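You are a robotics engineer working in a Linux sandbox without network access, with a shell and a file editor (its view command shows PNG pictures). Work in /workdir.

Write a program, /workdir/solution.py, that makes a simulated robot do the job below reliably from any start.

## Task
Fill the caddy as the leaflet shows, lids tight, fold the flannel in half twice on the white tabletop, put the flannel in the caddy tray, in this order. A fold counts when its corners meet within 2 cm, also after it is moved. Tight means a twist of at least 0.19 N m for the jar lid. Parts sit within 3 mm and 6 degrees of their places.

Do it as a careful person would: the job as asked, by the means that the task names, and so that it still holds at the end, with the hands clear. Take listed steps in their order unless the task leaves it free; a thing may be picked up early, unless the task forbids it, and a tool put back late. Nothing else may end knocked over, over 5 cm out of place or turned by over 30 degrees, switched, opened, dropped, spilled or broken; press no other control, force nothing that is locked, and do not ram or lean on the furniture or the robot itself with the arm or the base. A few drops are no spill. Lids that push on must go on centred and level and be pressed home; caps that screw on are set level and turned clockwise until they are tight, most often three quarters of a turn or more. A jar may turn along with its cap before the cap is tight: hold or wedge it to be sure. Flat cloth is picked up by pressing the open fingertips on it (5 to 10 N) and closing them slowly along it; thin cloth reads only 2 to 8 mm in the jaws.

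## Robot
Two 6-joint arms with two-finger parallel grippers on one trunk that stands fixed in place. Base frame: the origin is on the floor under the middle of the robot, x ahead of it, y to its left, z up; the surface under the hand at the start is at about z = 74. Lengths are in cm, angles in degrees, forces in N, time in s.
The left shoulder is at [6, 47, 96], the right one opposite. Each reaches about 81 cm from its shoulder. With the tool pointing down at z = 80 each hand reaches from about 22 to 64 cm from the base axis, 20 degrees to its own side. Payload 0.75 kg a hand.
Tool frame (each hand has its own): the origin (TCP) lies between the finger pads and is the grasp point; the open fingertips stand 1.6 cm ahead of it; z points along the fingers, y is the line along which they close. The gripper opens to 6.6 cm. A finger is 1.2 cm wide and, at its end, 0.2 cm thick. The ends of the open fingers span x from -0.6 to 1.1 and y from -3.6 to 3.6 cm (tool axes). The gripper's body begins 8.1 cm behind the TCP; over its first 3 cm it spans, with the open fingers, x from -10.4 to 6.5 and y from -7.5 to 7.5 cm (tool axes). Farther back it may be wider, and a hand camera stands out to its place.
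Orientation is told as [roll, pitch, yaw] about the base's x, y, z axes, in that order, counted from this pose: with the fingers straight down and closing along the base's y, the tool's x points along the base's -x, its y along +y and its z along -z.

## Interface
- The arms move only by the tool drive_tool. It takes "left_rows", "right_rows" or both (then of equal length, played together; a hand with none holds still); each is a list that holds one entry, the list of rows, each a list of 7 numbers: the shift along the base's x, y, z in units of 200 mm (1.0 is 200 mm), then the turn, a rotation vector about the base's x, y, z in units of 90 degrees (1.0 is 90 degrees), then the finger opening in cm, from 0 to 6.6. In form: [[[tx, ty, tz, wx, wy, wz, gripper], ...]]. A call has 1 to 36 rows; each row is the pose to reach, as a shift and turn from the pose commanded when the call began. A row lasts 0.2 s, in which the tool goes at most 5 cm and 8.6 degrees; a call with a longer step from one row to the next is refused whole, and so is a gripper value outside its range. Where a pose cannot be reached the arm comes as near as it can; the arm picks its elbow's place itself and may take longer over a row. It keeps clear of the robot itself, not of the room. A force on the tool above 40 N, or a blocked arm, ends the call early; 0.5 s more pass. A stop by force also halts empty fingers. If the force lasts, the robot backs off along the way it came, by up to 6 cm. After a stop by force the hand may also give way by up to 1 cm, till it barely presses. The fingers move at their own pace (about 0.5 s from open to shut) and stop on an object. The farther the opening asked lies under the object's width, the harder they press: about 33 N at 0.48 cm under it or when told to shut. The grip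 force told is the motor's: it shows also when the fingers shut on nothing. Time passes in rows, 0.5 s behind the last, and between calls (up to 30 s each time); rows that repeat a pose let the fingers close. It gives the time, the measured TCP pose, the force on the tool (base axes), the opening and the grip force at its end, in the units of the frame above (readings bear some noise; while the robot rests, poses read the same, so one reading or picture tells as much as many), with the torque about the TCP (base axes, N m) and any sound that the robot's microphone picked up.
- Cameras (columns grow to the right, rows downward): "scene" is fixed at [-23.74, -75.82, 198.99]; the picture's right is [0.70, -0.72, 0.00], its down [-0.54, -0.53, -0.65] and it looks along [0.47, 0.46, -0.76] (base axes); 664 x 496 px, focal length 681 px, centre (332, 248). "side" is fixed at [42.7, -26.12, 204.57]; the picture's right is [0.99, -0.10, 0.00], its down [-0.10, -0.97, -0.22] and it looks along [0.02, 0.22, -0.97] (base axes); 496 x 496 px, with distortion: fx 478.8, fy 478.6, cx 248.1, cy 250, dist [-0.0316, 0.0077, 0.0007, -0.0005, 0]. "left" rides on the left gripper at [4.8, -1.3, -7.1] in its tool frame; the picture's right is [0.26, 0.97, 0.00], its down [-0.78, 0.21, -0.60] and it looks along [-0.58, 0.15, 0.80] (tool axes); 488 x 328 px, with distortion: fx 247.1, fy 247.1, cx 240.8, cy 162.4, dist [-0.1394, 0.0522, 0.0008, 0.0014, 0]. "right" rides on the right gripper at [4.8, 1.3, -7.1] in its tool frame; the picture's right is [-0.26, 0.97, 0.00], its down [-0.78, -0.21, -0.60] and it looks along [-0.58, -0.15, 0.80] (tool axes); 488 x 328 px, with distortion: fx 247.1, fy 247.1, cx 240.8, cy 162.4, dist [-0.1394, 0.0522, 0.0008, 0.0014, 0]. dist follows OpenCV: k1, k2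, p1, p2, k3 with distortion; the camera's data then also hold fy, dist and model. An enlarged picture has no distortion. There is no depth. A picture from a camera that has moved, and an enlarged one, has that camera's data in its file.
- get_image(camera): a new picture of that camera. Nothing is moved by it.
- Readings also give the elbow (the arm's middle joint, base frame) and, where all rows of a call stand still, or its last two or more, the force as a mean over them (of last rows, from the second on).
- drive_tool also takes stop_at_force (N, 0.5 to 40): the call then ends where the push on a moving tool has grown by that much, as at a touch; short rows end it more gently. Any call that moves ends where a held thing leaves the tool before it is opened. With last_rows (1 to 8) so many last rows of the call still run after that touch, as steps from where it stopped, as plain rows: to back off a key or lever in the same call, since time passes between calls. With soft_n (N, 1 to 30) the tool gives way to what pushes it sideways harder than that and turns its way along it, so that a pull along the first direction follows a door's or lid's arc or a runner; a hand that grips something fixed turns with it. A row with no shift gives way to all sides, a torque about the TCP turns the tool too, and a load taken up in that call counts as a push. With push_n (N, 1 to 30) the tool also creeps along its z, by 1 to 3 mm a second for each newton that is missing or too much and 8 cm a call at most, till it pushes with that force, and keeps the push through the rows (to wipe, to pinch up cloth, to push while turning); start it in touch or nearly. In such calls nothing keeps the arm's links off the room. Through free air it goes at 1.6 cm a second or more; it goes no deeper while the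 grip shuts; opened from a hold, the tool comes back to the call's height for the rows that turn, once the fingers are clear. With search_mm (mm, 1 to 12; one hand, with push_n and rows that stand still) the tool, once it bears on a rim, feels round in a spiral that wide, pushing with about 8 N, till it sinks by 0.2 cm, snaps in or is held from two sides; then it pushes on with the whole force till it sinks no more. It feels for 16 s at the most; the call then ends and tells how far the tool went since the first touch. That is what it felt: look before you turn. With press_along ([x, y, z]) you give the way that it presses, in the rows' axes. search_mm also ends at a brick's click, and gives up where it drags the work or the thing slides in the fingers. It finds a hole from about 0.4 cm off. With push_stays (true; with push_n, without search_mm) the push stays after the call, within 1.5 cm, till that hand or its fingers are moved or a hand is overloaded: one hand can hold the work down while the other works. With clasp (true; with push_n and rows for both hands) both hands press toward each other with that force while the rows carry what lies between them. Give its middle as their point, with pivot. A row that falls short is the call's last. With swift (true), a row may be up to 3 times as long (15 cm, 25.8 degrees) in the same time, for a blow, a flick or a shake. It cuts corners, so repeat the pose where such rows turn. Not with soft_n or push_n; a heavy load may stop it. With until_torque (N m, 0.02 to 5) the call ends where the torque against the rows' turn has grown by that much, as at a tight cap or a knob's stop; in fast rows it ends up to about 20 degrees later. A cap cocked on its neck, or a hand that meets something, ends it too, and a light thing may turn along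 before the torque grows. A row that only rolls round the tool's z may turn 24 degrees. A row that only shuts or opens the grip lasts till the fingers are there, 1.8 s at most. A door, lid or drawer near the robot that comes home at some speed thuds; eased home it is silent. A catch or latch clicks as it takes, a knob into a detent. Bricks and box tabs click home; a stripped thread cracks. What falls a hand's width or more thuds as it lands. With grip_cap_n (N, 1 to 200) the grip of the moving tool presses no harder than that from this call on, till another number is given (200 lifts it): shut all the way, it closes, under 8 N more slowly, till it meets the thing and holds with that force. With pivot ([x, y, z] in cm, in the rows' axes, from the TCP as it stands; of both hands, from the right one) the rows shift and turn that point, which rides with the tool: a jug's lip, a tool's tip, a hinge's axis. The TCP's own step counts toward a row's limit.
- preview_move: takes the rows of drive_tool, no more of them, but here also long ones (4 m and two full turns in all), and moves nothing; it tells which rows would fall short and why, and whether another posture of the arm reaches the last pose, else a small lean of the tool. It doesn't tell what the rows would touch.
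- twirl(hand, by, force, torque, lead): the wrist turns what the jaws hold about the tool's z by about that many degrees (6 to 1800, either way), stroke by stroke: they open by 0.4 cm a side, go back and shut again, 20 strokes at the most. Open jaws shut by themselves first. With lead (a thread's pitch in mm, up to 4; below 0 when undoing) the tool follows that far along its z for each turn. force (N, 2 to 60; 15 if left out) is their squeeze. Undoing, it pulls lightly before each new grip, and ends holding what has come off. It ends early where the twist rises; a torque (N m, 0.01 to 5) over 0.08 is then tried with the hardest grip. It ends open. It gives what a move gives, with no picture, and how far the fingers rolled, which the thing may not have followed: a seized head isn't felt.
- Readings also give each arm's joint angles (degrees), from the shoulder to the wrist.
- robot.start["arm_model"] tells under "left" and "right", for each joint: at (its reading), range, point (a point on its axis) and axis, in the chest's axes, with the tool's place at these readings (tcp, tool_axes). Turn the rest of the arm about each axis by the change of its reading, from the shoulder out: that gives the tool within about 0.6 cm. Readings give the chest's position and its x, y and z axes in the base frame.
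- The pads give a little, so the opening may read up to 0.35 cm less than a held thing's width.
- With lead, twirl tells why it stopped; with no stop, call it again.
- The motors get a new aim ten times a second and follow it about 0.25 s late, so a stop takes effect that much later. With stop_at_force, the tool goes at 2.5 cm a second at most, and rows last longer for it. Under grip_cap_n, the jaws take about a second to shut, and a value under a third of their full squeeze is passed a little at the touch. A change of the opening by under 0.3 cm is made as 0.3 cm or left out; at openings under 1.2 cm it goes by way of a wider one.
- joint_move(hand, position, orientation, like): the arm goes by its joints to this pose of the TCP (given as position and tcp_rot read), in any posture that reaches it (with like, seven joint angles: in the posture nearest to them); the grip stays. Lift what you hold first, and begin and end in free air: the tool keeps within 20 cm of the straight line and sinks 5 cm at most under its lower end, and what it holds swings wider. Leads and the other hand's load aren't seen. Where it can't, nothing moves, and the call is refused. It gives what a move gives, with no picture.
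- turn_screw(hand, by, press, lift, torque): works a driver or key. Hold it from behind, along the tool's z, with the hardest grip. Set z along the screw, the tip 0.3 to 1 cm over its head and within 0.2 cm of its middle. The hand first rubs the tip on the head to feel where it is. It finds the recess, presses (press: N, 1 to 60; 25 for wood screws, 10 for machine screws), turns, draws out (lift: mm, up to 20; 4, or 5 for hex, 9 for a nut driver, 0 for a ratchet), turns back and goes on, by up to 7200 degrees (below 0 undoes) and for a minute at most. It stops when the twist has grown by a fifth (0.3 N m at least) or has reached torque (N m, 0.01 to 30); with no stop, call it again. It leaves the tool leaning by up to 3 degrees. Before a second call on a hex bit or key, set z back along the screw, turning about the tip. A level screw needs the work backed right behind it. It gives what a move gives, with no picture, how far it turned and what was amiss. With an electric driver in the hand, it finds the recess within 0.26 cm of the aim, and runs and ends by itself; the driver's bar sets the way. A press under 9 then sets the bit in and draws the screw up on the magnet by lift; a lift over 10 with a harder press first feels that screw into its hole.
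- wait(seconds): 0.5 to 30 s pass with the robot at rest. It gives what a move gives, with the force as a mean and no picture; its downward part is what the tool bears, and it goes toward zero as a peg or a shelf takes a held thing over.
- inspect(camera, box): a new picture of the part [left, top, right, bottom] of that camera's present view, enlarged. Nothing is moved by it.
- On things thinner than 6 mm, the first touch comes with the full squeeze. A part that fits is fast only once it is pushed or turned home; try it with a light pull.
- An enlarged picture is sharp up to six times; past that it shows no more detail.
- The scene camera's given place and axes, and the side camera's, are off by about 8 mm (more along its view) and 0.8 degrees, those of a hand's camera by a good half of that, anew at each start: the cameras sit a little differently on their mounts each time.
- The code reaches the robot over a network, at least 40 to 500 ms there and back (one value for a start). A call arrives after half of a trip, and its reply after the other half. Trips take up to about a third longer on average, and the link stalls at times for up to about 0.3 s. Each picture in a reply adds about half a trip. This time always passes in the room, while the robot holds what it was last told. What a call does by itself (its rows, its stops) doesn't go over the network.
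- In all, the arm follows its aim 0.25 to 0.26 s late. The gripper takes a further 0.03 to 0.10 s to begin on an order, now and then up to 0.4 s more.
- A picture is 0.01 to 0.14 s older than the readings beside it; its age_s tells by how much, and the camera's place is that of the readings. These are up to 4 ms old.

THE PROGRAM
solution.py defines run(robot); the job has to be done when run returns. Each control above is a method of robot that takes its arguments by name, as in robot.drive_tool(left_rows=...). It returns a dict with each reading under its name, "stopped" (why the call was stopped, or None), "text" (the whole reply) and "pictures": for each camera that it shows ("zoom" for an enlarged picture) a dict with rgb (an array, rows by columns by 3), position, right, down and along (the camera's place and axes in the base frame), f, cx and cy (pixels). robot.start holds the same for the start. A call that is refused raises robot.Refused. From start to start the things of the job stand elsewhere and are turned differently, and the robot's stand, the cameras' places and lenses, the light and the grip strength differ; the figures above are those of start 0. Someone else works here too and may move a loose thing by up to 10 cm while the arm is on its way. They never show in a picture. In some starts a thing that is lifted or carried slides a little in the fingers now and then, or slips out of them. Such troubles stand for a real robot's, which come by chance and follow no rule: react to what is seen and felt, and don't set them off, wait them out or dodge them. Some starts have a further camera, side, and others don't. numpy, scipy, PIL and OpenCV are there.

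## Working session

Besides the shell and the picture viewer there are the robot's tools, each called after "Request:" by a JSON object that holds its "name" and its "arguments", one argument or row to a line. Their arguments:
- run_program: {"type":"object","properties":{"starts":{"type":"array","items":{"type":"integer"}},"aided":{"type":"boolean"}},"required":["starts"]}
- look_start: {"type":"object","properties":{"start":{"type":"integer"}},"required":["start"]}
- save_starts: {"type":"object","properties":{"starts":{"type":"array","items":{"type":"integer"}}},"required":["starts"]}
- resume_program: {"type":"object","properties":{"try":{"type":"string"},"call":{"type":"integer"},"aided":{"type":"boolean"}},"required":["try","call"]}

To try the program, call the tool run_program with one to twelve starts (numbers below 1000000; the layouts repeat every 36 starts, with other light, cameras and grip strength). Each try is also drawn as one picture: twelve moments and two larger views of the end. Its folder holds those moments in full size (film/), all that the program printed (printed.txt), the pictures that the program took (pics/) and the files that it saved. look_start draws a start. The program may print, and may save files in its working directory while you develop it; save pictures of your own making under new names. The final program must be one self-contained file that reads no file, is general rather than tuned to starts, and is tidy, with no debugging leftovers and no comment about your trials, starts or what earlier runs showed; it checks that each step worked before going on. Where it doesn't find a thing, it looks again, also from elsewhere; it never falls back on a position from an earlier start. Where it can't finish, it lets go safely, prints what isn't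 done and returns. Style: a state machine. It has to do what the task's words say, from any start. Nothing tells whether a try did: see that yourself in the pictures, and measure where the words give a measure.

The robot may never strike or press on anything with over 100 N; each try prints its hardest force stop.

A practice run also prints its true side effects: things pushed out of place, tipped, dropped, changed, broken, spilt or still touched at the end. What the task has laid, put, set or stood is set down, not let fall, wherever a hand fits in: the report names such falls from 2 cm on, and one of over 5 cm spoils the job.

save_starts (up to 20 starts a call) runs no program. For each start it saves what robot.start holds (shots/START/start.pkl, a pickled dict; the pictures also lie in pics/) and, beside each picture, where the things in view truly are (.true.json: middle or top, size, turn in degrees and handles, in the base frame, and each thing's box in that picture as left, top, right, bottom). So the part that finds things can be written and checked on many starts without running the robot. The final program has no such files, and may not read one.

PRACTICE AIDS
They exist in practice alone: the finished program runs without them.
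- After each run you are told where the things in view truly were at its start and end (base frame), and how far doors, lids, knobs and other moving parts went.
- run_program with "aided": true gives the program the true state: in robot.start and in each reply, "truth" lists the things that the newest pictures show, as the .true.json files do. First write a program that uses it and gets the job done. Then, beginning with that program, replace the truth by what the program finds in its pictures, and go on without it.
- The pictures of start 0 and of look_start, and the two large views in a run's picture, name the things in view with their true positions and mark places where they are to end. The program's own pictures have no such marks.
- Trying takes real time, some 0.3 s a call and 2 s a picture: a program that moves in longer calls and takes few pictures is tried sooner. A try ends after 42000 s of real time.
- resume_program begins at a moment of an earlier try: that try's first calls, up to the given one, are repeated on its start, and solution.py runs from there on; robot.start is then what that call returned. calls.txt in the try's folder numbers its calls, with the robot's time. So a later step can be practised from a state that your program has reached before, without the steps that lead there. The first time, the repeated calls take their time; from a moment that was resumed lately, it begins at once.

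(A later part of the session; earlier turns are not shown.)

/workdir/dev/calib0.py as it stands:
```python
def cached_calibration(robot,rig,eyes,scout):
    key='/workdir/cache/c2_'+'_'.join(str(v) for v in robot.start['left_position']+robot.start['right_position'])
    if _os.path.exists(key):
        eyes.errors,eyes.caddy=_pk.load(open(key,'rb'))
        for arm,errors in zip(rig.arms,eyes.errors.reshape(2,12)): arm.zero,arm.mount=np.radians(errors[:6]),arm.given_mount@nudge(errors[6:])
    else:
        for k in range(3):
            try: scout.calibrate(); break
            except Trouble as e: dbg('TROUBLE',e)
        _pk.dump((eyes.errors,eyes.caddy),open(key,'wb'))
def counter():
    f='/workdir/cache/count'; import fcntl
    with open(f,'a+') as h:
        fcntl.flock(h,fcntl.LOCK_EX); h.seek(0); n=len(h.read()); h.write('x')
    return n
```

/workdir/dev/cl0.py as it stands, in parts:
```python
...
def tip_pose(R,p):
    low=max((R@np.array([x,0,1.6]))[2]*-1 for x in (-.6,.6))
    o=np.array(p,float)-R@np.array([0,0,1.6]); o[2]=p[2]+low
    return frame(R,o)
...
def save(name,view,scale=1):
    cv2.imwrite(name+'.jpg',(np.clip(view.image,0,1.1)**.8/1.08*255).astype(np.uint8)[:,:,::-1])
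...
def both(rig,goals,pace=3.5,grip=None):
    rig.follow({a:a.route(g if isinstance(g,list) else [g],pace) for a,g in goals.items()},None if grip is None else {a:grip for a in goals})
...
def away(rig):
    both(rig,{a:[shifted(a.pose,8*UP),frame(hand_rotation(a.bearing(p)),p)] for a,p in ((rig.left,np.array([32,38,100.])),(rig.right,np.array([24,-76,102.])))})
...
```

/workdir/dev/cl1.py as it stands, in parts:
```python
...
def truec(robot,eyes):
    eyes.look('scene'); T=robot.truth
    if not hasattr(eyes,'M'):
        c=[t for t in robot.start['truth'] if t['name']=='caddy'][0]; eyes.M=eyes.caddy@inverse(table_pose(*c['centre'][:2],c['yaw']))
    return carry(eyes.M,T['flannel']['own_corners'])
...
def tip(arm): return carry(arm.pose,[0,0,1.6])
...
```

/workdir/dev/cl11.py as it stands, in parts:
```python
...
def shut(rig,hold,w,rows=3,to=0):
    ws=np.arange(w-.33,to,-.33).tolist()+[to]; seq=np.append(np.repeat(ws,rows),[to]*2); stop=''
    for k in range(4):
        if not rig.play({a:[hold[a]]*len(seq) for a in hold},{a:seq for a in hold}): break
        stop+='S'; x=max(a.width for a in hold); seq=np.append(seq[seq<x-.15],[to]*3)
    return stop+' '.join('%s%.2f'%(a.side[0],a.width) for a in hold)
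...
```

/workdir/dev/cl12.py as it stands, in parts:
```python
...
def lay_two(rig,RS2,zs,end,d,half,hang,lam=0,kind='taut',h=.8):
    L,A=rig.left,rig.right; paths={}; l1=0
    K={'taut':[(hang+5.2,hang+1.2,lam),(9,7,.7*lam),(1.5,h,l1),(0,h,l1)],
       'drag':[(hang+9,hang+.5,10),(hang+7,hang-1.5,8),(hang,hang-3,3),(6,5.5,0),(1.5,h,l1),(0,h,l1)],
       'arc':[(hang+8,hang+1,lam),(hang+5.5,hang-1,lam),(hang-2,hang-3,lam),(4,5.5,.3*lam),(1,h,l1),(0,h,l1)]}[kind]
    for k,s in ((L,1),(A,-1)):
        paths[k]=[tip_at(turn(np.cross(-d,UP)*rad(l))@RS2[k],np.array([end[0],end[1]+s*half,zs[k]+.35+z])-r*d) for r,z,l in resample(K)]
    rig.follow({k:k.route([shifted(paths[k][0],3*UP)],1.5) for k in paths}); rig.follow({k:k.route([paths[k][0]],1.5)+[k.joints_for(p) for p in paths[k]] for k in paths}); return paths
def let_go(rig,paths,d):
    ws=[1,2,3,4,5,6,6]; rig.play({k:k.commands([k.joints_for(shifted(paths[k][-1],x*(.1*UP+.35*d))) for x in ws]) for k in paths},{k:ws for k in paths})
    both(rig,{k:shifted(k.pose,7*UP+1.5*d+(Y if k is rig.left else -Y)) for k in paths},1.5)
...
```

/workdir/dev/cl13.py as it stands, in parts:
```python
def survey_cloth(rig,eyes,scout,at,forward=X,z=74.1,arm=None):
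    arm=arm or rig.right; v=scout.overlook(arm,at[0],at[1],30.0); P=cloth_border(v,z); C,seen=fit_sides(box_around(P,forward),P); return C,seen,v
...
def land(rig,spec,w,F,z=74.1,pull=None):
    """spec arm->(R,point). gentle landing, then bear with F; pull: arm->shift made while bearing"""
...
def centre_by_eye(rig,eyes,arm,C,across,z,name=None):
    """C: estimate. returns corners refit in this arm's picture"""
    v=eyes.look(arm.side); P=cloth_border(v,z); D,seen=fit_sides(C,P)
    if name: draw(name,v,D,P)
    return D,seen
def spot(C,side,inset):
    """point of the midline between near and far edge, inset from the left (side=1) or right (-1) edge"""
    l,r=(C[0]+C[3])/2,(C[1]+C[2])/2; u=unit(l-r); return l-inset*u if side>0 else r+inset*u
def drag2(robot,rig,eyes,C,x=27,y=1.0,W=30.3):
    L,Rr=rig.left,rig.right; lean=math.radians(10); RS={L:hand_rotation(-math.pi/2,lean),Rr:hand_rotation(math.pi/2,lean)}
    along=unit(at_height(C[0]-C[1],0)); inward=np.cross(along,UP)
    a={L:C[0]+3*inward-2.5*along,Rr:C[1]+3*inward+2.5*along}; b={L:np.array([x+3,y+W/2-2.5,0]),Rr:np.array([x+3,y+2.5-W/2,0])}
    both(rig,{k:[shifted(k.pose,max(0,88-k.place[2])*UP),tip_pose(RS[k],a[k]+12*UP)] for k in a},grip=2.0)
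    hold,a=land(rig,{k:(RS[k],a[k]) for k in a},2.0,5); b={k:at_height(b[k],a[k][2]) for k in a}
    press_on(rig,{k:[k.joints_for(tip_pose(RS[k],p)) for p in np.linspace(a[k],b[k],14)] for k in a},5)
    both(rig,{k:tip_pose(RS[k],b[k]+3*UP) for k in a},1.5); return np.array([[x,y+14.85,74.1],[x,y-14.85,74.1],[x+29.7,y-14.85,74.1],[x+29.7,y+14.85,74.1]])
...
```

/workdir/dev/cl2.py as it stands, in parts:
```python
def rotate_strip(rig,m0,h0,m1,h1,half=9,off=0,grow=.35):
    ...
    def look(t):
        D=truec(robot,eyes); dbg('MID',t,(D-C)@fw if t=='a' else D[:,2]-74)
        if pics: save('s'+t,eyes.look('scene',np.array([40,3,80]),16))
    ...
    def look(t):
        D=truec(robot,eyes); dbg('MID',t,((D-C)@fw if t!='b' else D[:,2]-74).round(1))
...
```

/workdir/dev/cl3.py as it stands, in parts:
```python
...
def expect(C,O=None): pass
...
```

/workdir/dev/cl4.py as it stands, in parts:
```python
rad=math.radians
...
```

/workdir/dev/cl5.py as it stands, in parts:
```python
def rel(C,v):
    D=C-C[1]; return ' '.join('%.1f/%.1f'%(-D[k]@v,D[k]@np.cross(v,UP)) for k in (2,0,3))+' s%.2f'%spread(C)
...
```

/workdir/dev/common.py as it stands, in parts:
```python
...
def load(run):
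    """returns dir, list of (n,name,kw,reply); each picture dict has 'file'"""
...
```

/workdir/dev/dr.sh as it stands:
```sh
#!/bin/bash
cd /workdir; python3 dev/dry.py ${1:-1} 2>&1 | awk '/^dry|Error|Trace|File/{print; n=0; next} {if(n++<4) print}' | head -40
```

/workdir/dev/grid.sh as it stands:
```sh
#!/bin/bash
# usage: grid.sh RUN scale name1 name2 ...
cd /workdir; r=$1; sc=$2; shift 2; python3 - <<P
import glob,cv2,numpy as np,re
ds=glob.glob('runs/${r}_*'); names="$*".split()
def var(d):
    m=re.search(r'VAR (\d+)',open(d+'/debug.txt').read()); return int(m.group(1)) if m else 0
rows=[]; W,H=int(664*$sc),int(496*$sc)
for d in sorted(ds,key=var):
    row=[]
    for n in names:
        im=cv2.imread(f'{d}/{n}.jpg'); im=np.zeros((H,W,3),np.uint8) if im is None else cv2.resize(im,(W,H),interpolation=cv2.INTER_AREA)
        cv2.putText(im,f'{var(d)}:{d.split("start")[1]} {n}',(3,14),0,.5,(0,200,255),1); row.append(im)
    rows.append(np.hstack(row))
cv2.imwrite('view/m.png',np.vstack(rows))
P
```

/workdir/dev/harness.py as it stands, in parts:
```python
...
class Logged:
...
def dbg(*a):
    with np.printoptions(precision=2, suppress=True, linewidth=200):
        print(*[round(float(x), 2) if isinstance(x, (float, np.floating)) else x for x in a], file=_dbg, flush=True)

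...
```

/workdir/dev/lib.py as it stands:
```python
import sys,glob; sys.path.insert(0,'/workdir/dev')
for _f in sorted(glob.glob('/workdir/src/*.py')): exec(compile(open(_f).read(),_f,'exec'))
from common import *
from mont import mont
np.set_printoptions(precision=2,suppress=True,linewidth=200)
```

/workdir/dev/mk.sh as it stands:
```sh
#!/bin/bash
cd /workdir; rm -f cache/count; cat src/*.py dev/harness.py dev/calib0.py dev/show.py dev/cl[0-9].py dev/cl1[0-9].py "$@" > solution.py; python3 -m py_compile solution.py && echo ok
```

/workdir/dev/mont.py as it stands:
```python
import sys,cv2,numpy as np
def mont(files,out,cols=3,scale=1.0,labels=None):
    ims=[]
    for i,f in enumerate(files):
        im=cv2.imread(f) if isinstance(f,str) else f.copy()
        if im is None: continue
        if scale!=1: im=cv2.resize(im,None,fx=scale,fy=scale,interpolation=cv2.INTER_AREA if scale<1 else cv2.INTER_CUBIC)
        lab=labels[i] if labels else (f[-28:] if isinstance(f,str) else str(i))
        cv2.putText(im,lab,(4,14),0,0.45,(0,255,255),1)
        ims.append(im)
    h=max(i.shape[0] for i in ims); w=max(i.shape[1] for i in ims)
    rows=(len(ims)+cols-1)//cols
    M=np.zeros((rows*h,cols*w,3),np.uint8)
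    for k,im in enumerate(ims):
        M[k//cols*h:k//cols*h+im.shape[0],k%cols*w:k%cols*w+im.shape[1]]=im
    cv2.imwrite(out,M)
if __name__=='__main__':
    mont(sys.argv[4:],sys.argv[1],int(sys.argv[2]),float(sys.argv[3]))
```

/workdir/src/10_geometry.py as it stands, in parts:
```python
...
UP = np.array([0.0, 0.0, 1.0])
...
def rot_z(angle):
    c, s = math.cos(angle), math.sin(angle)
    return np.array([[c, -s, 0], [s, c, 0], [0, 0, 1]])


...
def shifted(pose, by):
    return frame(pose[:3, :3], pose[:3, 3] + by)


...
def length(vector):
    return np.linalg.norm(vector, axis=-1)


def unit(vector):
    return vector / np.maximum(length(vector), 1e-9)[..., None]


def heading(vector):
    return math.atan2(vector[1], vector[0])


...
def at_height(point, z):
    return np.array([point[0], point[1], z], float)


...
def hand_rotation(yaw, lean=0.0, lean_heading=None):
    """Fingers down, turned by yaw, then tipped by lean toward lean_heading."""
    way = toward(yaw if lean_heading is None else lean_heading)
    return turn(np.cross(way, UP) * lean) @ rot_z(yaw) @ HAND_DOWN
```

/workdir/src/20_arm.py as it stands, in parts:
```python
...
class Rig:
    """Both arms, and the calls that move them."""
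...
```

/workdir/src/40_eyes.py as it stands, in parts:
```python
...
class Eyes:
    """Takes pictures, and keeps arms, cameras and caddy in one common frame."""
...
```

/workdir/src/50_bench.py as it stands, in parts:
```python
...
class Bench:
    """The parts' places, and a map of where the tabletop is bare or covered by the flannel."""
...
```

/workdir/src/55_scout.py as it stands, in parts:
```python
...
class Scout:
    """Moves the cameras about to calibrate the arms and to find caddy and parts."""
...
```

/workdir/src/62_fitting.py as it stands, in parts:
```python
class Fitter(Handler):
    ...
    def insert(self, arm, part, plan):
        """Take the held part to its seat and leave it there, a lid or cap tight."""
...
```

Request:
{"name": "run_program", "arguments": {
  "starts": [33,105,213,249],
  "aided": true
}}

```text
start 33: the program ran to its end; ended at 116 s after 74 calls; force stops 0; side effects: flannel is still touched; picture: runs/063_start33/film.png
truly, at the start (base frame, cm): caddy middle [46.9, -31.0, 75.5], turned 70.0 degrees; soaking jar middle [32.6, 28.0, 76.8], turned -9.0 degrees; ring sieve middle [32.9, 40.0, 76.3], turned 20.0 degrees; silver wash bottle middle [48.6, 54.4, 78.5], turned 135.0 degrees; eye loupe middle [44.2, 34.2, 76.2], turned -122.0 degrees; ring brush middle [26.3, 32.2, 78.5], turned -59.0 degrees; jar lid middle [54.0, 41.6, 74.7], turned 42.0 degrees; bottle cap middle [50.0, 23.3, 75.0], turned -127.0 degrees; flannel middle [47.0, 6.3, 74.2], its own corners [[30.8, 19.1, 74.1], [33.7, -9.3, 74.3], [63.2, -6.6, 74.1], [60.5, 21.9, 74.1]], 97% lying open; white tabletop top [56.2, 7.5, 74.0], turned -90.0 degrees; caddy tray top [42.6, -29.5, 74.8], turned 70.0 degrees
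truly, at the end (base frame, cm): caddy middle [46.9, -31.0, 75.5], turned 70.0 degrees; soaking jar middle [32.6, 28.0, 76.8], turned -9.0 degrees; ring sieve middle [32.9, 40.0, 76.3], turned 20.0 degrees; silver wash bottle middle [48.6, 54.4, 78.5], turned 135.0 degrees; eye loupe middle [44.2, 34.2, 76.2], turned -122.0 degrees; ring brush middle [26.3, 32.2, 78.5], turned -59.0 degrees; jar lid middle [54.0, 41.6, 74.7], turned 42.0 degrees; bottle cap middle [50.0, 23.3, 75.0], turned -127.0 degrees; flannel middle [39.9, 1.4, 85.7], its own corners [[41.3, -5.1, 78.6], [38.9, -5.4, 78.7], [39.1, -7.3, 80.6], [41.9, -4.9, 78.2]], 9% lying open; white tabletop top [56.2, 7.5, 74.0], turned -90.0 degrees; caddy tray top [42.6, -29.5, 74.8], turned 70.0 degrees; leaflet middle [77.1, -4.9, 87.3], turned -91.0 degrees

start 105: the program ran to its end; ended at 123 s after 74 calls; force stops 0; side effects: flannel is still touched; picture: runs/063_start105/film.png
truly, at the start (base frame, cm): caddy middle [46.9, -31.1, 75.5], turned 70.0 degrees; soaking jar middle [32.6, 27.9, 76.8], turned -9.0 degrees; ring sieve middle [32.9, 40.0, 76.3], turned 20.0 degrees; silver wash bottle middle [48.6, 54.3, 78.5], turned 135.0 degrees; eye loupe middle [44.2, 34.2, 76.2], turned -122.0 degrees; ring brush middle [26.3, 32.2, 78.5], turned -59.0 degrees; jar lid middle [54.0, 41.6, 74.7], turned 42.0 degrees; bottle cap middle [50.0, 23.3, 75.0], turned -127.0 degrees; flannel middle [47.0, 6.3, 74.2], its own corners [[30.8, 19.1, 74.1], [33.6, -9.3, 74.3], [63.2, -6.6, 74.1], [60.5, 21.9, 74.1]], 97% lying open; white tabletop top [56.2, 7.5, 74.0], turned -90.0 degrees; caddy tray top [42.6, -29.5, 74.8], turned 70.0 degrees
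truly, at the end (base frame, cm): caddy middle [46.9, -31.1, 75.5], turned 70.0 degrees; soaking jar middle [32.6, 27.9, 76.8], turned -9.0 degrees; ring sieve middle [32.9, 40.0, 76.3], turned 20.0 degrees; silver wash bottle middle [48.6, 54.3, 78.5], turned 135.0 degrees; eye loupe middle [44.2, 34.2, 76.2], turned -122.0 degrees; ring brush middle [26.3, 32.2, 78.5], turned -59.0 degrees; jar lid middle [54.0, 41.6, 74.7], turned 42.0 degrees; bottle cap middle [50.0, 23.3, 75.0], turned -127.0 degrees; flannel middle [39.3, 1.3, 85.6], its own corners [[41.1, -5.4, 78.7], [38.1, -5.0, 79.0], [37.8, -5.9, 78.9], [41.8, -6.0, 78.8]], 10% lying open; white tabletop top [56.2, 7.5, 74.0], turned -90.0 degrees; caddy tray top [42.6, -29.5, 74.8], turned 70.0 degrees; leaflet middle [77.1, -5.0, 87.3], turned -91.0 degrees

start 213: the program ran to its end; ended at 132 s after 75 calls; force stops 0; side effects: flannel is still touched; picture: runs/063_start213/film.png
truly, at the start (base frame, cm): caddy middle [46.9, -31.0, 75.5], turned 70.0 degrees; soaking jar middle [32.6, 28.0, 76.8], turned -9.0 degrees; ring sieve middle [32.9, 40.0, 76.3], turned 20.0 degrees; silver wash bottle middle [48.6, 54.4, 78.5], turned 135.0 degrees; eye loupe middle [44.2, 34.2, 76.2], turned -122.0 degrees; ring brush middle [26.3, 32.2, 78.5], turned -59.0 degrees; jar lid middle [54.0, 41.6, 74.7], turned 42.0 degrees; bottle cap middle [50.0, 23.3, 75.0], turned -127.0 degrees; flannel middle [47.0, 6.3, 74.2], its own corners [[30.8, 19.1, 74.1], [33.7, -9.3, 74.3], [63.2, -6.6, 74.1], [60.5, 21.9, 74.1]], 97% lying open; white tabletop top [56.2, 7.5, 74.0], turned -90.0 degrees; caddy tray top [42.6, -29.5, 74.8], turned 70.0 degrees
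truly, at the end (base frame, cm): caddy middle [46.9, -31.0, 75.5], turned 70.0 degrees; soaking jar middle [32.6, 28.0, 76.8], turned -9.0 degrees; ring sieve middle [32.9, 40.0, 76.3], turned 20.0 degrees; silver wash bottle middle [48.6, 54.4, 78.5], turned 135.0 degrees; eye loupe middle [44.2, 34.2, 76.2], turned -122.0 degrees; ring brush middle [26.3, 32.2, 78.5], turned -59.0 degrees; jar lid middle [54.0, 41.6, 74.7], turned 42.0 degrees; bottle cap middle [50.0, 23.3, 75.0], turned -127.0 degrees; flannel middle [39.9, 2.1, 84.9], its own corners [[39.3, -1.0, 75.5], [39.1, -1.3, 75.3], [38.8, -5.7, 78.3], [40.6, -5.0, 78.3]], 9% lying open; white tabletop top [56.2, 7.5, 74.0], turned -90.0 degrees; caddy tray top [42.6, -29.5, 74.8], turned 70.0 degrees; leaflet middle [77.1, -4.9, 87.3], turned -91.0 degrees

start 249: the program ran to its end; ended at 122 s after 71 calls; force stops 0; side effects: flannel is still touched; picture: runs/063_start249/film.png
truly, at the start (base frame, cm): caddy middle [46.9, -31.0, 75.5], turned 70.0 degrees; soaking jar middle [32.6, 28.0, 76.8], turned -9.0 degrees; ring sieve middle [32.9, 40.0, 76.3], turned 20.0 degrees; silver wash bottle middle [48.6, 54.4, 78.5], turned 135.0 degrees; eye loupe middle [44.2, 34.2, 76.2], turned -122.0 degrees; ring brush middle [26.3, 32.2, 78.5], turned -59.0 degrees; jar lid middle [54.0, 41.6, 74.7], turned 42.0 degrees; bottle cap middle [50.0, 23.3, 75.0], turned -127.0 degrees; flannel middle [47.0, 6.3, 74.2], its own corners [[30.8, 19.1, 74.1], [33.7, -9.3, 74.3], [63.2, -6.6, 74.1], [60.5, 21.9, 74.1]], 97% lying open; white tabletop top [56.2, 7.5, 74.0], turned -90.0 degrees; caddy tray top [42.6, -29.5, 74.8], turned 70.0 degrees
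truly, at the end (base frame, cm): caddy middle [46.9, -31.0, 75.5], turned 70.0 degrees; soaking jar middle [32.6, 28.0, 76.8], turned -9.0 degrees; ring sieve middle [32.9, 40.0, 76.3], turned 20.0 degrees; silver wash bottle middle [48.6, 54.4, 78.5], turned 135.0 degrees; eye loupe middle [44.2, 34.2, 76.2], turned -122.0 degrees; ring brush middle [26.3, 32.2, 78.5], turned -59.0 degrees; jar lid middle [54.0, 41.6, 74.7], turned 42.0 degrees; bottle cap middle [50.0, 23.3, 75.0], turned -127.0 degrees; flannel middle [39.9, 2.0, 85.6], its own corners [[40.2, -4.8, 78.5], [40.0, -3.9, 77.9], [39.7, -4.8, 78.5], [41.1, -5.3, 78.6]], 6% lying open; white tabletop top [56.2, 7.5, 74.0], turned -90.0 degrees; caddy tray top [42.6, -29.5, 74.8], turned 70.0 degrees; leaflet middle [77.1, -4.9, 87.3], turned -91.0 degrees
```

```bash
cd /workdir && for d in runs/063_*; do echo $d; grep -E 'VAR|STRIP|ST |hang|STOP|CRASH' $d/debug.txt | cut -c1-150 ; done; dev/grid.sh 063 0.42 q0 p1 p2 p3 p4 p5
```

```text
runs/063_start105
VAR 0 {'sr': 2.5, 'F': 11}
STRIP [[14.7, 1.2, -0.1], [-15.1, -0.4, -0.1], [-14.7, -1.3, 0.0], [15.0, 0.5, 0.1]]
ST 6.6  6.61 6.58 [ 0.   0.   0.1 -0. ] [ 0.   0.  -0.1 -0.2] [-0.05  0.01  0.23]
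ST 5.3  5.32 5.29 [ 0.9  0.9 -0.7 -0.7] [-0.2 -0.1 -0.4 -0.4] [0.06 0.   0.24]
ST 3.3  3.14 3.30 [ 2.1  2.1 -1.6 -1.6] [-0.1 -0.1 -0.2 -0.3] [0.13 0.04 0.2 ]
ST 1.5 S 1.46 1.37 [ 3.7  2.7 -2.1 -2.2] [-0.8 -0.3 -0.2 -0.3] [ 0.28 -0.01  0.23]
ST 0.0 S 0.34 0.36 [ 5.5  5.  -2.5 -2.7] [-1.6 -1.1 -0.1 -0.1] [0.15 0.   0.22]
hang z[-0.1 -0.1 -0.1] y[-1.  -0.7 -1.4] x[-0.3  1.1  1.6] -11.5
runs/063_start213
VAR 3 {'sr': 2.5, 'F': 11, 'w': 4.4}
STRIP [[14.7, 1.0, -0.0], [-15.0, -0.2, -0.0], [-14.8, -1.0, 0.1], [15.1, 0.1, 0.1]]
ST 4.4  4.39 4.39 [ 0.2  0.1 -0.   0.1] [-0.   0.1 -0.1 -0. ] [ 0.12 -0.05  0.2 ]
ST 3.1  3.14 3.00 [ 1.   0.9 -0.3 -0.4] [0.3 0.4 0.2 0.2] [0.2  0.02 0.23]
ST 1.9  1.80 1.82 [ 2.2  1.1 -0.4 -0.8] [-0.2  0.6  0.5  0.4] [0.39 0.09 0.2 ]
ST 0.9 S 0.77 0.86 [ 2.5  1.3 -0.5 -1.2] [-0.2  0.8  0.5  0.3] [0.36 0.1  0.22]
ST 0.0  0.31 0.19 [ 2.4  1.2 -0.3 -1.5] [-0.1  0.9  0.5  0.1] [0.26 0.07 0.2 ]
hang z[3.  0.2 3. ] y[-4.2  0.4 -3.6] x[-0.4  0.2  1.4] -16.18
runs/063_start249
VAR 1 {'sr': 4.0, 'F': 11}
STRIP [[14.7, 1.1, -0.1], [-14.9, -0.5, -0.1], [-14.8, -0.9, 0.0], [14.9, 0.3, 0.1]]
ST 6.6  6.60 6.59 [0.1 0.  0.  0. ] [-0.  0.  0.  0.] [-0.01  0.06  0.21]
ST 5.3  5.22 5.29 [ 0.9  0.9 -0.3 -0.4] [-0.  -0.1  0.2  0.2] [0.14 0.07 0.22]
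ST 3.3  3.21 3.28 [ 2.1  2.1 -1.1 -1.2] [-0.3 -0.3  0.3  0.5] [0.31 0.1  0.22]
ST 1.5 S 1.48 1.42 [ 3.3  3.  -1.9 -1.9] [-0.4 -0.2  0.7  0.7] [0.38 0.14 0.25]
ST 0.0 S 0.30 0.42 [ 3.9  3.4 -2.4 -2.5] [0.4 0.4 0.3 0.3] [0.16 0.26 0.25]
hang z[0.6 0.6 0.6] y[-0.9 -0.9 -1.4] x[-0.3  0.8  2. ] -12.45
runs/063_start33
VAR 2 {'sr': 4.0, 'F': 11, 'w': 4.4}
STRIP [[14.8, 1.0, -0.0], [-15.1, -0.4, -0.0], [-14.8, -1.2, 0.1], [15.1, 0.5, 0.1]]
ST 4.4  4.45 4.35 [0. 0. 0. 0.] [0. 0. 0. 0.] [0.05 0.07 0.22]
ST 3.1  3.05 3.07 [ 1.   1.  -0.6 -0.5] [-0.1 -0.1  0.2  0.3] [0.15 0.1  0.2 ]
ST 1.9  1.88 1.90 [ 1.7  1.8 -1.1 -1. ] [-0.1 -0.2  0.4  0.5] [0.21 0.18 0.19]
ST 0.9  0.90 0.95 [ 2.2  2.  -1.4 -1.4] [-0.3 -0.2  0.1  0.3] [0.15 0.17 0.21]
ST 0.0 S 0.31 0.41 [ 4.1  2.1 -1.4 -1.4] [-1.6 -0.3  0.1  0.3] [0.09 0.3  0.22]
hang z[ 2.   0.  -0.3] y[-2.   0.2  0.4] x[0.1 2.2 2.5] -12.74
```

View /workdir/view/m.png

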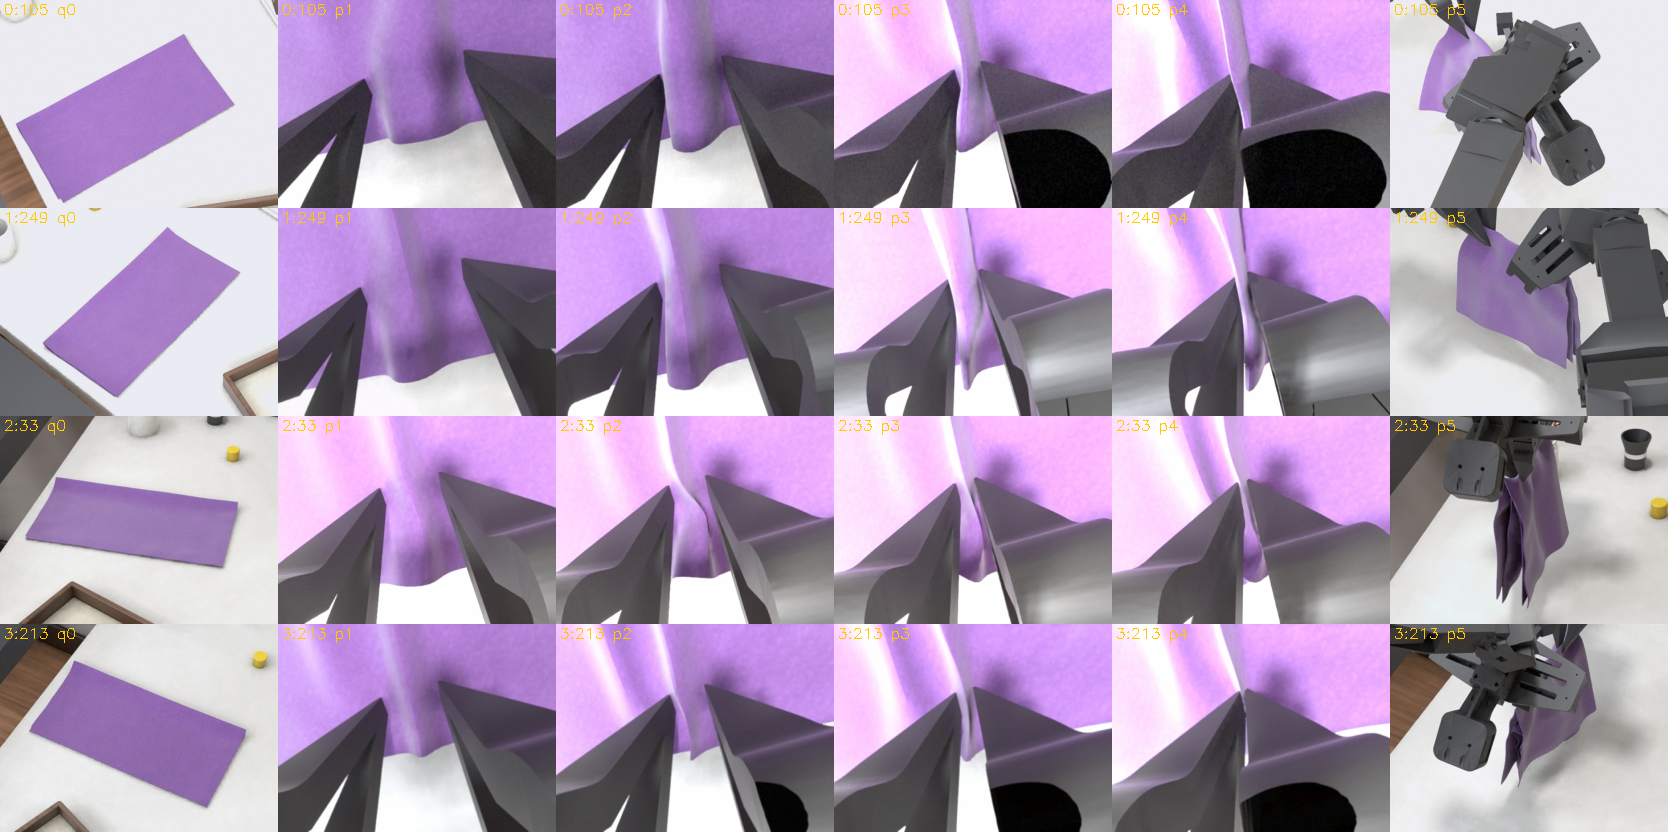

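```bash
cd /workdir
cat > dev/trace.py <<'E'
import sys; sys.path.insert(0,'/workdir/dev')
from lib import *
for d in sorted(glob.glob('/workdir/runs/%s_*'%sys.argv[1]))[:int(sys.argv[4])]:
    d,L=load(d); print(d[-10:]); last=None
    for e in L[int(sys.argv[2]):int(sys.argv[3])]:
        r=e[3]; f=[t for t in r.get('truth') or [] if t['name']=='flannel']
        if f and e[1]=='drive_tool':
            C=np.array(f[0]['own_corners']); print(e[0],np.round(r['left_position'],1),np.round(r['right_position'],1),r['right_grip_width'],'|',(C[3]-C[0]).round(1),(C[2]-C[1]).round(1),'hd %.1f'%np.degrees(heading(C[0]-C[1])))
E
python3 dev/trace.py 062 27 44 2
```

```text
2_start105
27 [41.6 14.  75.8] [ 41.6 -11.   75.6] 4.0 | [29.7  1.   0. ] [29.6  1.2 -0.2] hd 91.3
28 [41.8 14.1 75.8] [ 41.8 -11.1  75.5] 0.2 | [26.4  0.8  0. ] [26.3  0.7 -0.2] hd 90.8
31 [41.6 14.3 92.4] [ 41.7 -11.4  92.1] 0.2 | [1.2 0.4 0. ] [1.5 0.1 0. ] hd 92.3
33 [48.1 13.8 93.4] [ 48.2 -11.8  93. ] 0.2 | [1.1 0.4 0. ] [1.1 0.1 0.1] hd 91.4
34 [30.2 13.9 77.2] [ 29.8 -11.8  76.8] 0.2 | [0.7 0.5 0.1] [1.  0.4 0.1] hd 90.2
35 [28.  14.2 77.6] [ 27.9 -12.1  77.3] 5.99 | [0.7 0.5 0.1] [1.  0.4 0.1] hd 90.4
36 [26.8 15.4 84.7] [ 26.8 -13.3  84.3] 5.99 | [0.7 0.5 0.1] [1.  0.4 0.1] hd 90.4
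38 [35.3 10.3 77.4] [35.9 -8.7 77.2] 1.48 | [0.7 0.5 0.1] [1.  0.4 0.1] hd 90.4
39 [35.4 10.3 75.9] [35.6 -8.5 75.6] 1.48 | [0.7 0.4 0.1] [0.9 0.4 0.1] hd 90.2
40 [48.9  2.5 75.8] [29.7  1.6 75.9] 1.48 | [ 0.4 -0.7  0.1] [ 0.4 -0.9  0.1] hd 2.1
41 [45.7  8.3 83.6] [29.6  1.8 84.1] 1.48 | [ 0.4 -0.6  0.1] [ 0.4 -0.9  0.1] hd 1.9
42 [39.8  8.8 88.3] [39.5 -6.1 88.9] 6.58 | [ 0.4 -0.6  0.1] [ 0.4 -0.9  0.1] hd 1.9
43 [39.3  8.9 88.7] [39.5 -6.1 88.9] 6.58 | [ 0.4 -0.6  0.1] [ 0.4 -0.9  0.1] hd 1.9
2_start141
27 [42.1 14.  75.8] [ 41.9 -11.1  75.6] 4.0 | [29.9  0.5  0. ] [29.5  0.7 -0.2] hd 91.0
28 [42.1 14.  75.8] [ 41.9 -11.1  75.5] 4.0 | [29.9  0.6  0. ] [29.5  0.7 -0.2] hd 91.0
29 [42.  14.  75.8] [ 41.9 -11.2  75.5] 0.22 | [26.4  0.6  0. ] [26.3  0.5 -0.2] hd 90.6
32 [42.1 14.1 92.5] [ 42.1 -11.6  92.2] 0.22 | [1.  0.2 0. ] [1.4 0.1 0. ] hd 91.0
34 [48.2 13.8 93.3] [ 48.4 -11.8  93. ] 0.22 | [0.9 0.2 0. ] [0.9 0.1 0. ] hd 91.7
35 [30.1 13.8 77. ] [ 30.  -11.9  76.8] 0.22 | [0.6 0.3 0.1] [1.  0.3 0.1] hd 89.6
36 [28.  14.2 77.5] [ 27.8 -12.   77.3] 6.01 | [0.6 0.3 0.1] [1.  0.4 0.1] hd 89.6
37 [26.6 15.4 84.6] [ 26.6 -13.1  84.3] 6.01 | [0.6 0.3 0.1] [1.  0.4 0.1] hd 89.6
39 [35.6 10.4 77.4] [35.8 -8.5 77.2] 1.47 | [0.6 0.3 0.1] [1.  0.4 0.1] hd 89.6
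40 [35.6 10.4 75.9] [35.6 -8.5 75.6] 1.45 | [0.6 0.4 0.1] [1.  0.3 0.1] hd 89.6
41 [48.9  2.4 75.8] [29.9  1.5 75.9] 1.47 | [ 0.3 -0.6  0.1] [ 0.4 -0.9  0.1] hd 2.9
42 [45.8  8.2 83.6] [29.7  1.6 83.7] 1.47 | [ 0.3 -0.5  0.1] [ 0.4 -1.   0.1] hd 2.7
43 [39.8  8.8 88.4] [39.4 -6.3 88.8] 6.6 | [ 0.3 -0.5  0.1] [ 0.4 -1.   0.1] hd 2.7
```

```bash
cd /workdir && cat > dev/cl15.py <<'E'
def gap1(C): return '%.1f/%.1f %.1f/%.1f'%(*(C[3]-C[0])[:2],*(C[2]-C[1])[:2])
def first_fold2(robot,rig,eyes,scout,lays,w=4.0,F=7,rows=2,xend=30,sd=2.5,pull=.3):
    L,A=rig.left,rig.right; C,seen,v=survey_cloth(rig,eyes,scout,(46,5))
    C=drag2(robot,rig,eyes,C); lean=rad(14); both(rig,{k:shifted(k.pose,6*UP) for k in rig.arms}); along=Y
    RS={L:hand_rotation(heading(-along),lean),A:hand_rotation(heading(along),lean)}
    both(rig,{k:[tip_pose(RS[k],spot(C,s,sd)+13*UP)] for k,s in ((L,1),(A,-1))},grip=w); T=truec(robot,eyes); e={}
    for k,s in ((L,1),(A,-1)): D,seen=centre_by_eye(rig,eyes,k,C,X,74.1); e[k]=spot(D,s,sd)
    along=unit(at_height(e[L]-e[A],0)); RS={L:hand_rotation(heading(-along),lean),A:hand_rotation(heading(along),lean)}; fw=np.cross(along,UP)
    hold,a=land(rig,{k:(RS[k],e[k]) for k in e},w,F,pull={L:pull*along,A:-pull*along}); log=[shut(rig,hold,w,rows)]; log.append(((truec(robot,eyes)-T)@fw)[[2,1,0,3]].round(1)); hang=14.85-w/2+.3
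    for kw in lays:
        both(rig,{k:tip_pose(RS[k],a[k]+(hang+3.5)*UP) for k in e},1.5)
        paths=lay_two(rig,{L:hand_rotation(-math.pi/2,lean),A:hand_rotation(math.pi/2,lean)},{k:a[k][2] for k in a},(xend,1),-X,length(a[L]-a[A])/2,hang,**kw); log.append('\n  lay %s '%list(kw.values())+gap1(truec(robot,eyes)))
    let_go(rig,paths,-X); expect([[xend+13.5,1+s*14.8,74] for s in (1,-1,-1,1)]); C=truec(robot,eyes); dbg('GAP1',*log,'END',gap1(C)); along=unit(at_height(C[3]+C[0]-C[2]-C[1],0))
    rotate_strip(rig,C.mean(0)-7*np.cross(along,UP),heading(along),np.array([39.5,1.5,74]),0,9,0); return np.array([[39.5+a*14.85,1.5+b*7.5,74.2] for a,b in ((-1,1),(-1,-1),(1,-1),(1,1))])
def second_fold3(robot,rig,eyes,C,lays,w=6.6,F=11,rows=3,sl=3.0,sr=2.8,lean=22,xend=30,bias=0):
    L,A=rig.left,rig.right; lf=Y; R0={L:hand_rotation(heading(lf),rad(lean),heading(-lf)),A:hand_rotation(heading(-lf),rad(lean),heading(lf))}; sides=((L,1,sl),(A,-1,sr))
    both(rig,{k:tip_pose(R0[k],spot(C,s,d)+13*UP+s*2*lf) for k,s,d in sides},grip=w); T=truec(robot,eyes); e={}; fT=unit(at_height(T[3]+T[0]-T[2]-T[1],0)); fws=[]
    for k,s,d in sides:
        D,seen=centre_by_eye(rig,eyes,k,C,X,74.2); edge=(D[3],D[0]) if s>0 else (D[2],D[1]); f=unit(edge[0]-edge[1]); fws.append(f); e[k]=np.mean(edge,0)-s*d*np.cross(UP,f)+bias*f
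    fw=unit(sum(fws)); lf=np.cross(UP,fw); RS={k:rot_z(heading(fw))@R0[k] for k in e}
    hold,a=land(rig,{k:(RS[k],e[k]) for k in e},w,F,73.9); log=['e %.2f %.2f off %.2f'%(*[(tip(k)-T.mean(0))@fT for k in e],(T[2]+T[3]-T[0]-T[1])@fT/2),shut(rig,hold,w,rows)]; log.append(((truec(robot,eyes)-T)@fw)[[2,1,0,3]].round(1))
    hang=14.85-w/2+.3; RS2={k:hand_rotation(s*math.pi/2,rad(lean),-s*math.pi/2) for k,s in ((L,1),(A,-1))}
    for i,kw in enumerate(lays):
        both(rig,{k:tip_pose(RS[k],a[k]+(hang+3.5)*UP) for k in e},1.5); D=truec(robot,eyes); log.append('\n  hang z%s y%s'%((D-D[1])[[2,0,3],2].round(1),(D-D[1])[[2,0,3],1].round(1)))
        paths=lay_two(rig,RS2,{k:a[k][2] for k in a},(xend,1.5),-X,length(a[L]-a[A])/2+.05,hang,**kw); log.append('%s '%list(kw.values())+rel(truec(robot,eyes),-X))
    let_go(rig,paths,-X); away(rig)
    c=np.array([xend+12,-6,74]); expect([c]*4,[c,c-14.8*X,c+14.8*(Y-X),c+14.8*Y]); G=truec(robot,eyes); save('t4',eyes.look('scene',c+7*(Y-X),12)); dbg('FOLD2',*log,'END',rel(G,-X)); return G
E
cat > dev/exp48.py <<'E'
L1=[dict(lam=25,kind='arc',h=.3),dict(lam=0,kind='drag',h=.3),dict(lam=25,kind='taut',h=.3)]
def main(robot):
    robot=Logged(robot); n=counter(); rig=Rig(robot); eyes=Eyes(rig); bench=Bench(eyes); scout=Scout(rig,eyes,bench); cached_calibration(robot,rig,eyes,scout); dbg('VAR',n)
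    C=first_fold2(robot,rig,eyes,scout,L1[n%3:]+L1[:n%3]); G=second_fold3(robot,rig,eyes,C,[dict(lam=25,kind='arc',h=.5)],bias=-.25)
E
dev/mk.sh dev/exp48.py && dev/dr.sh 1
```

```text
ok
dry 0 done
```

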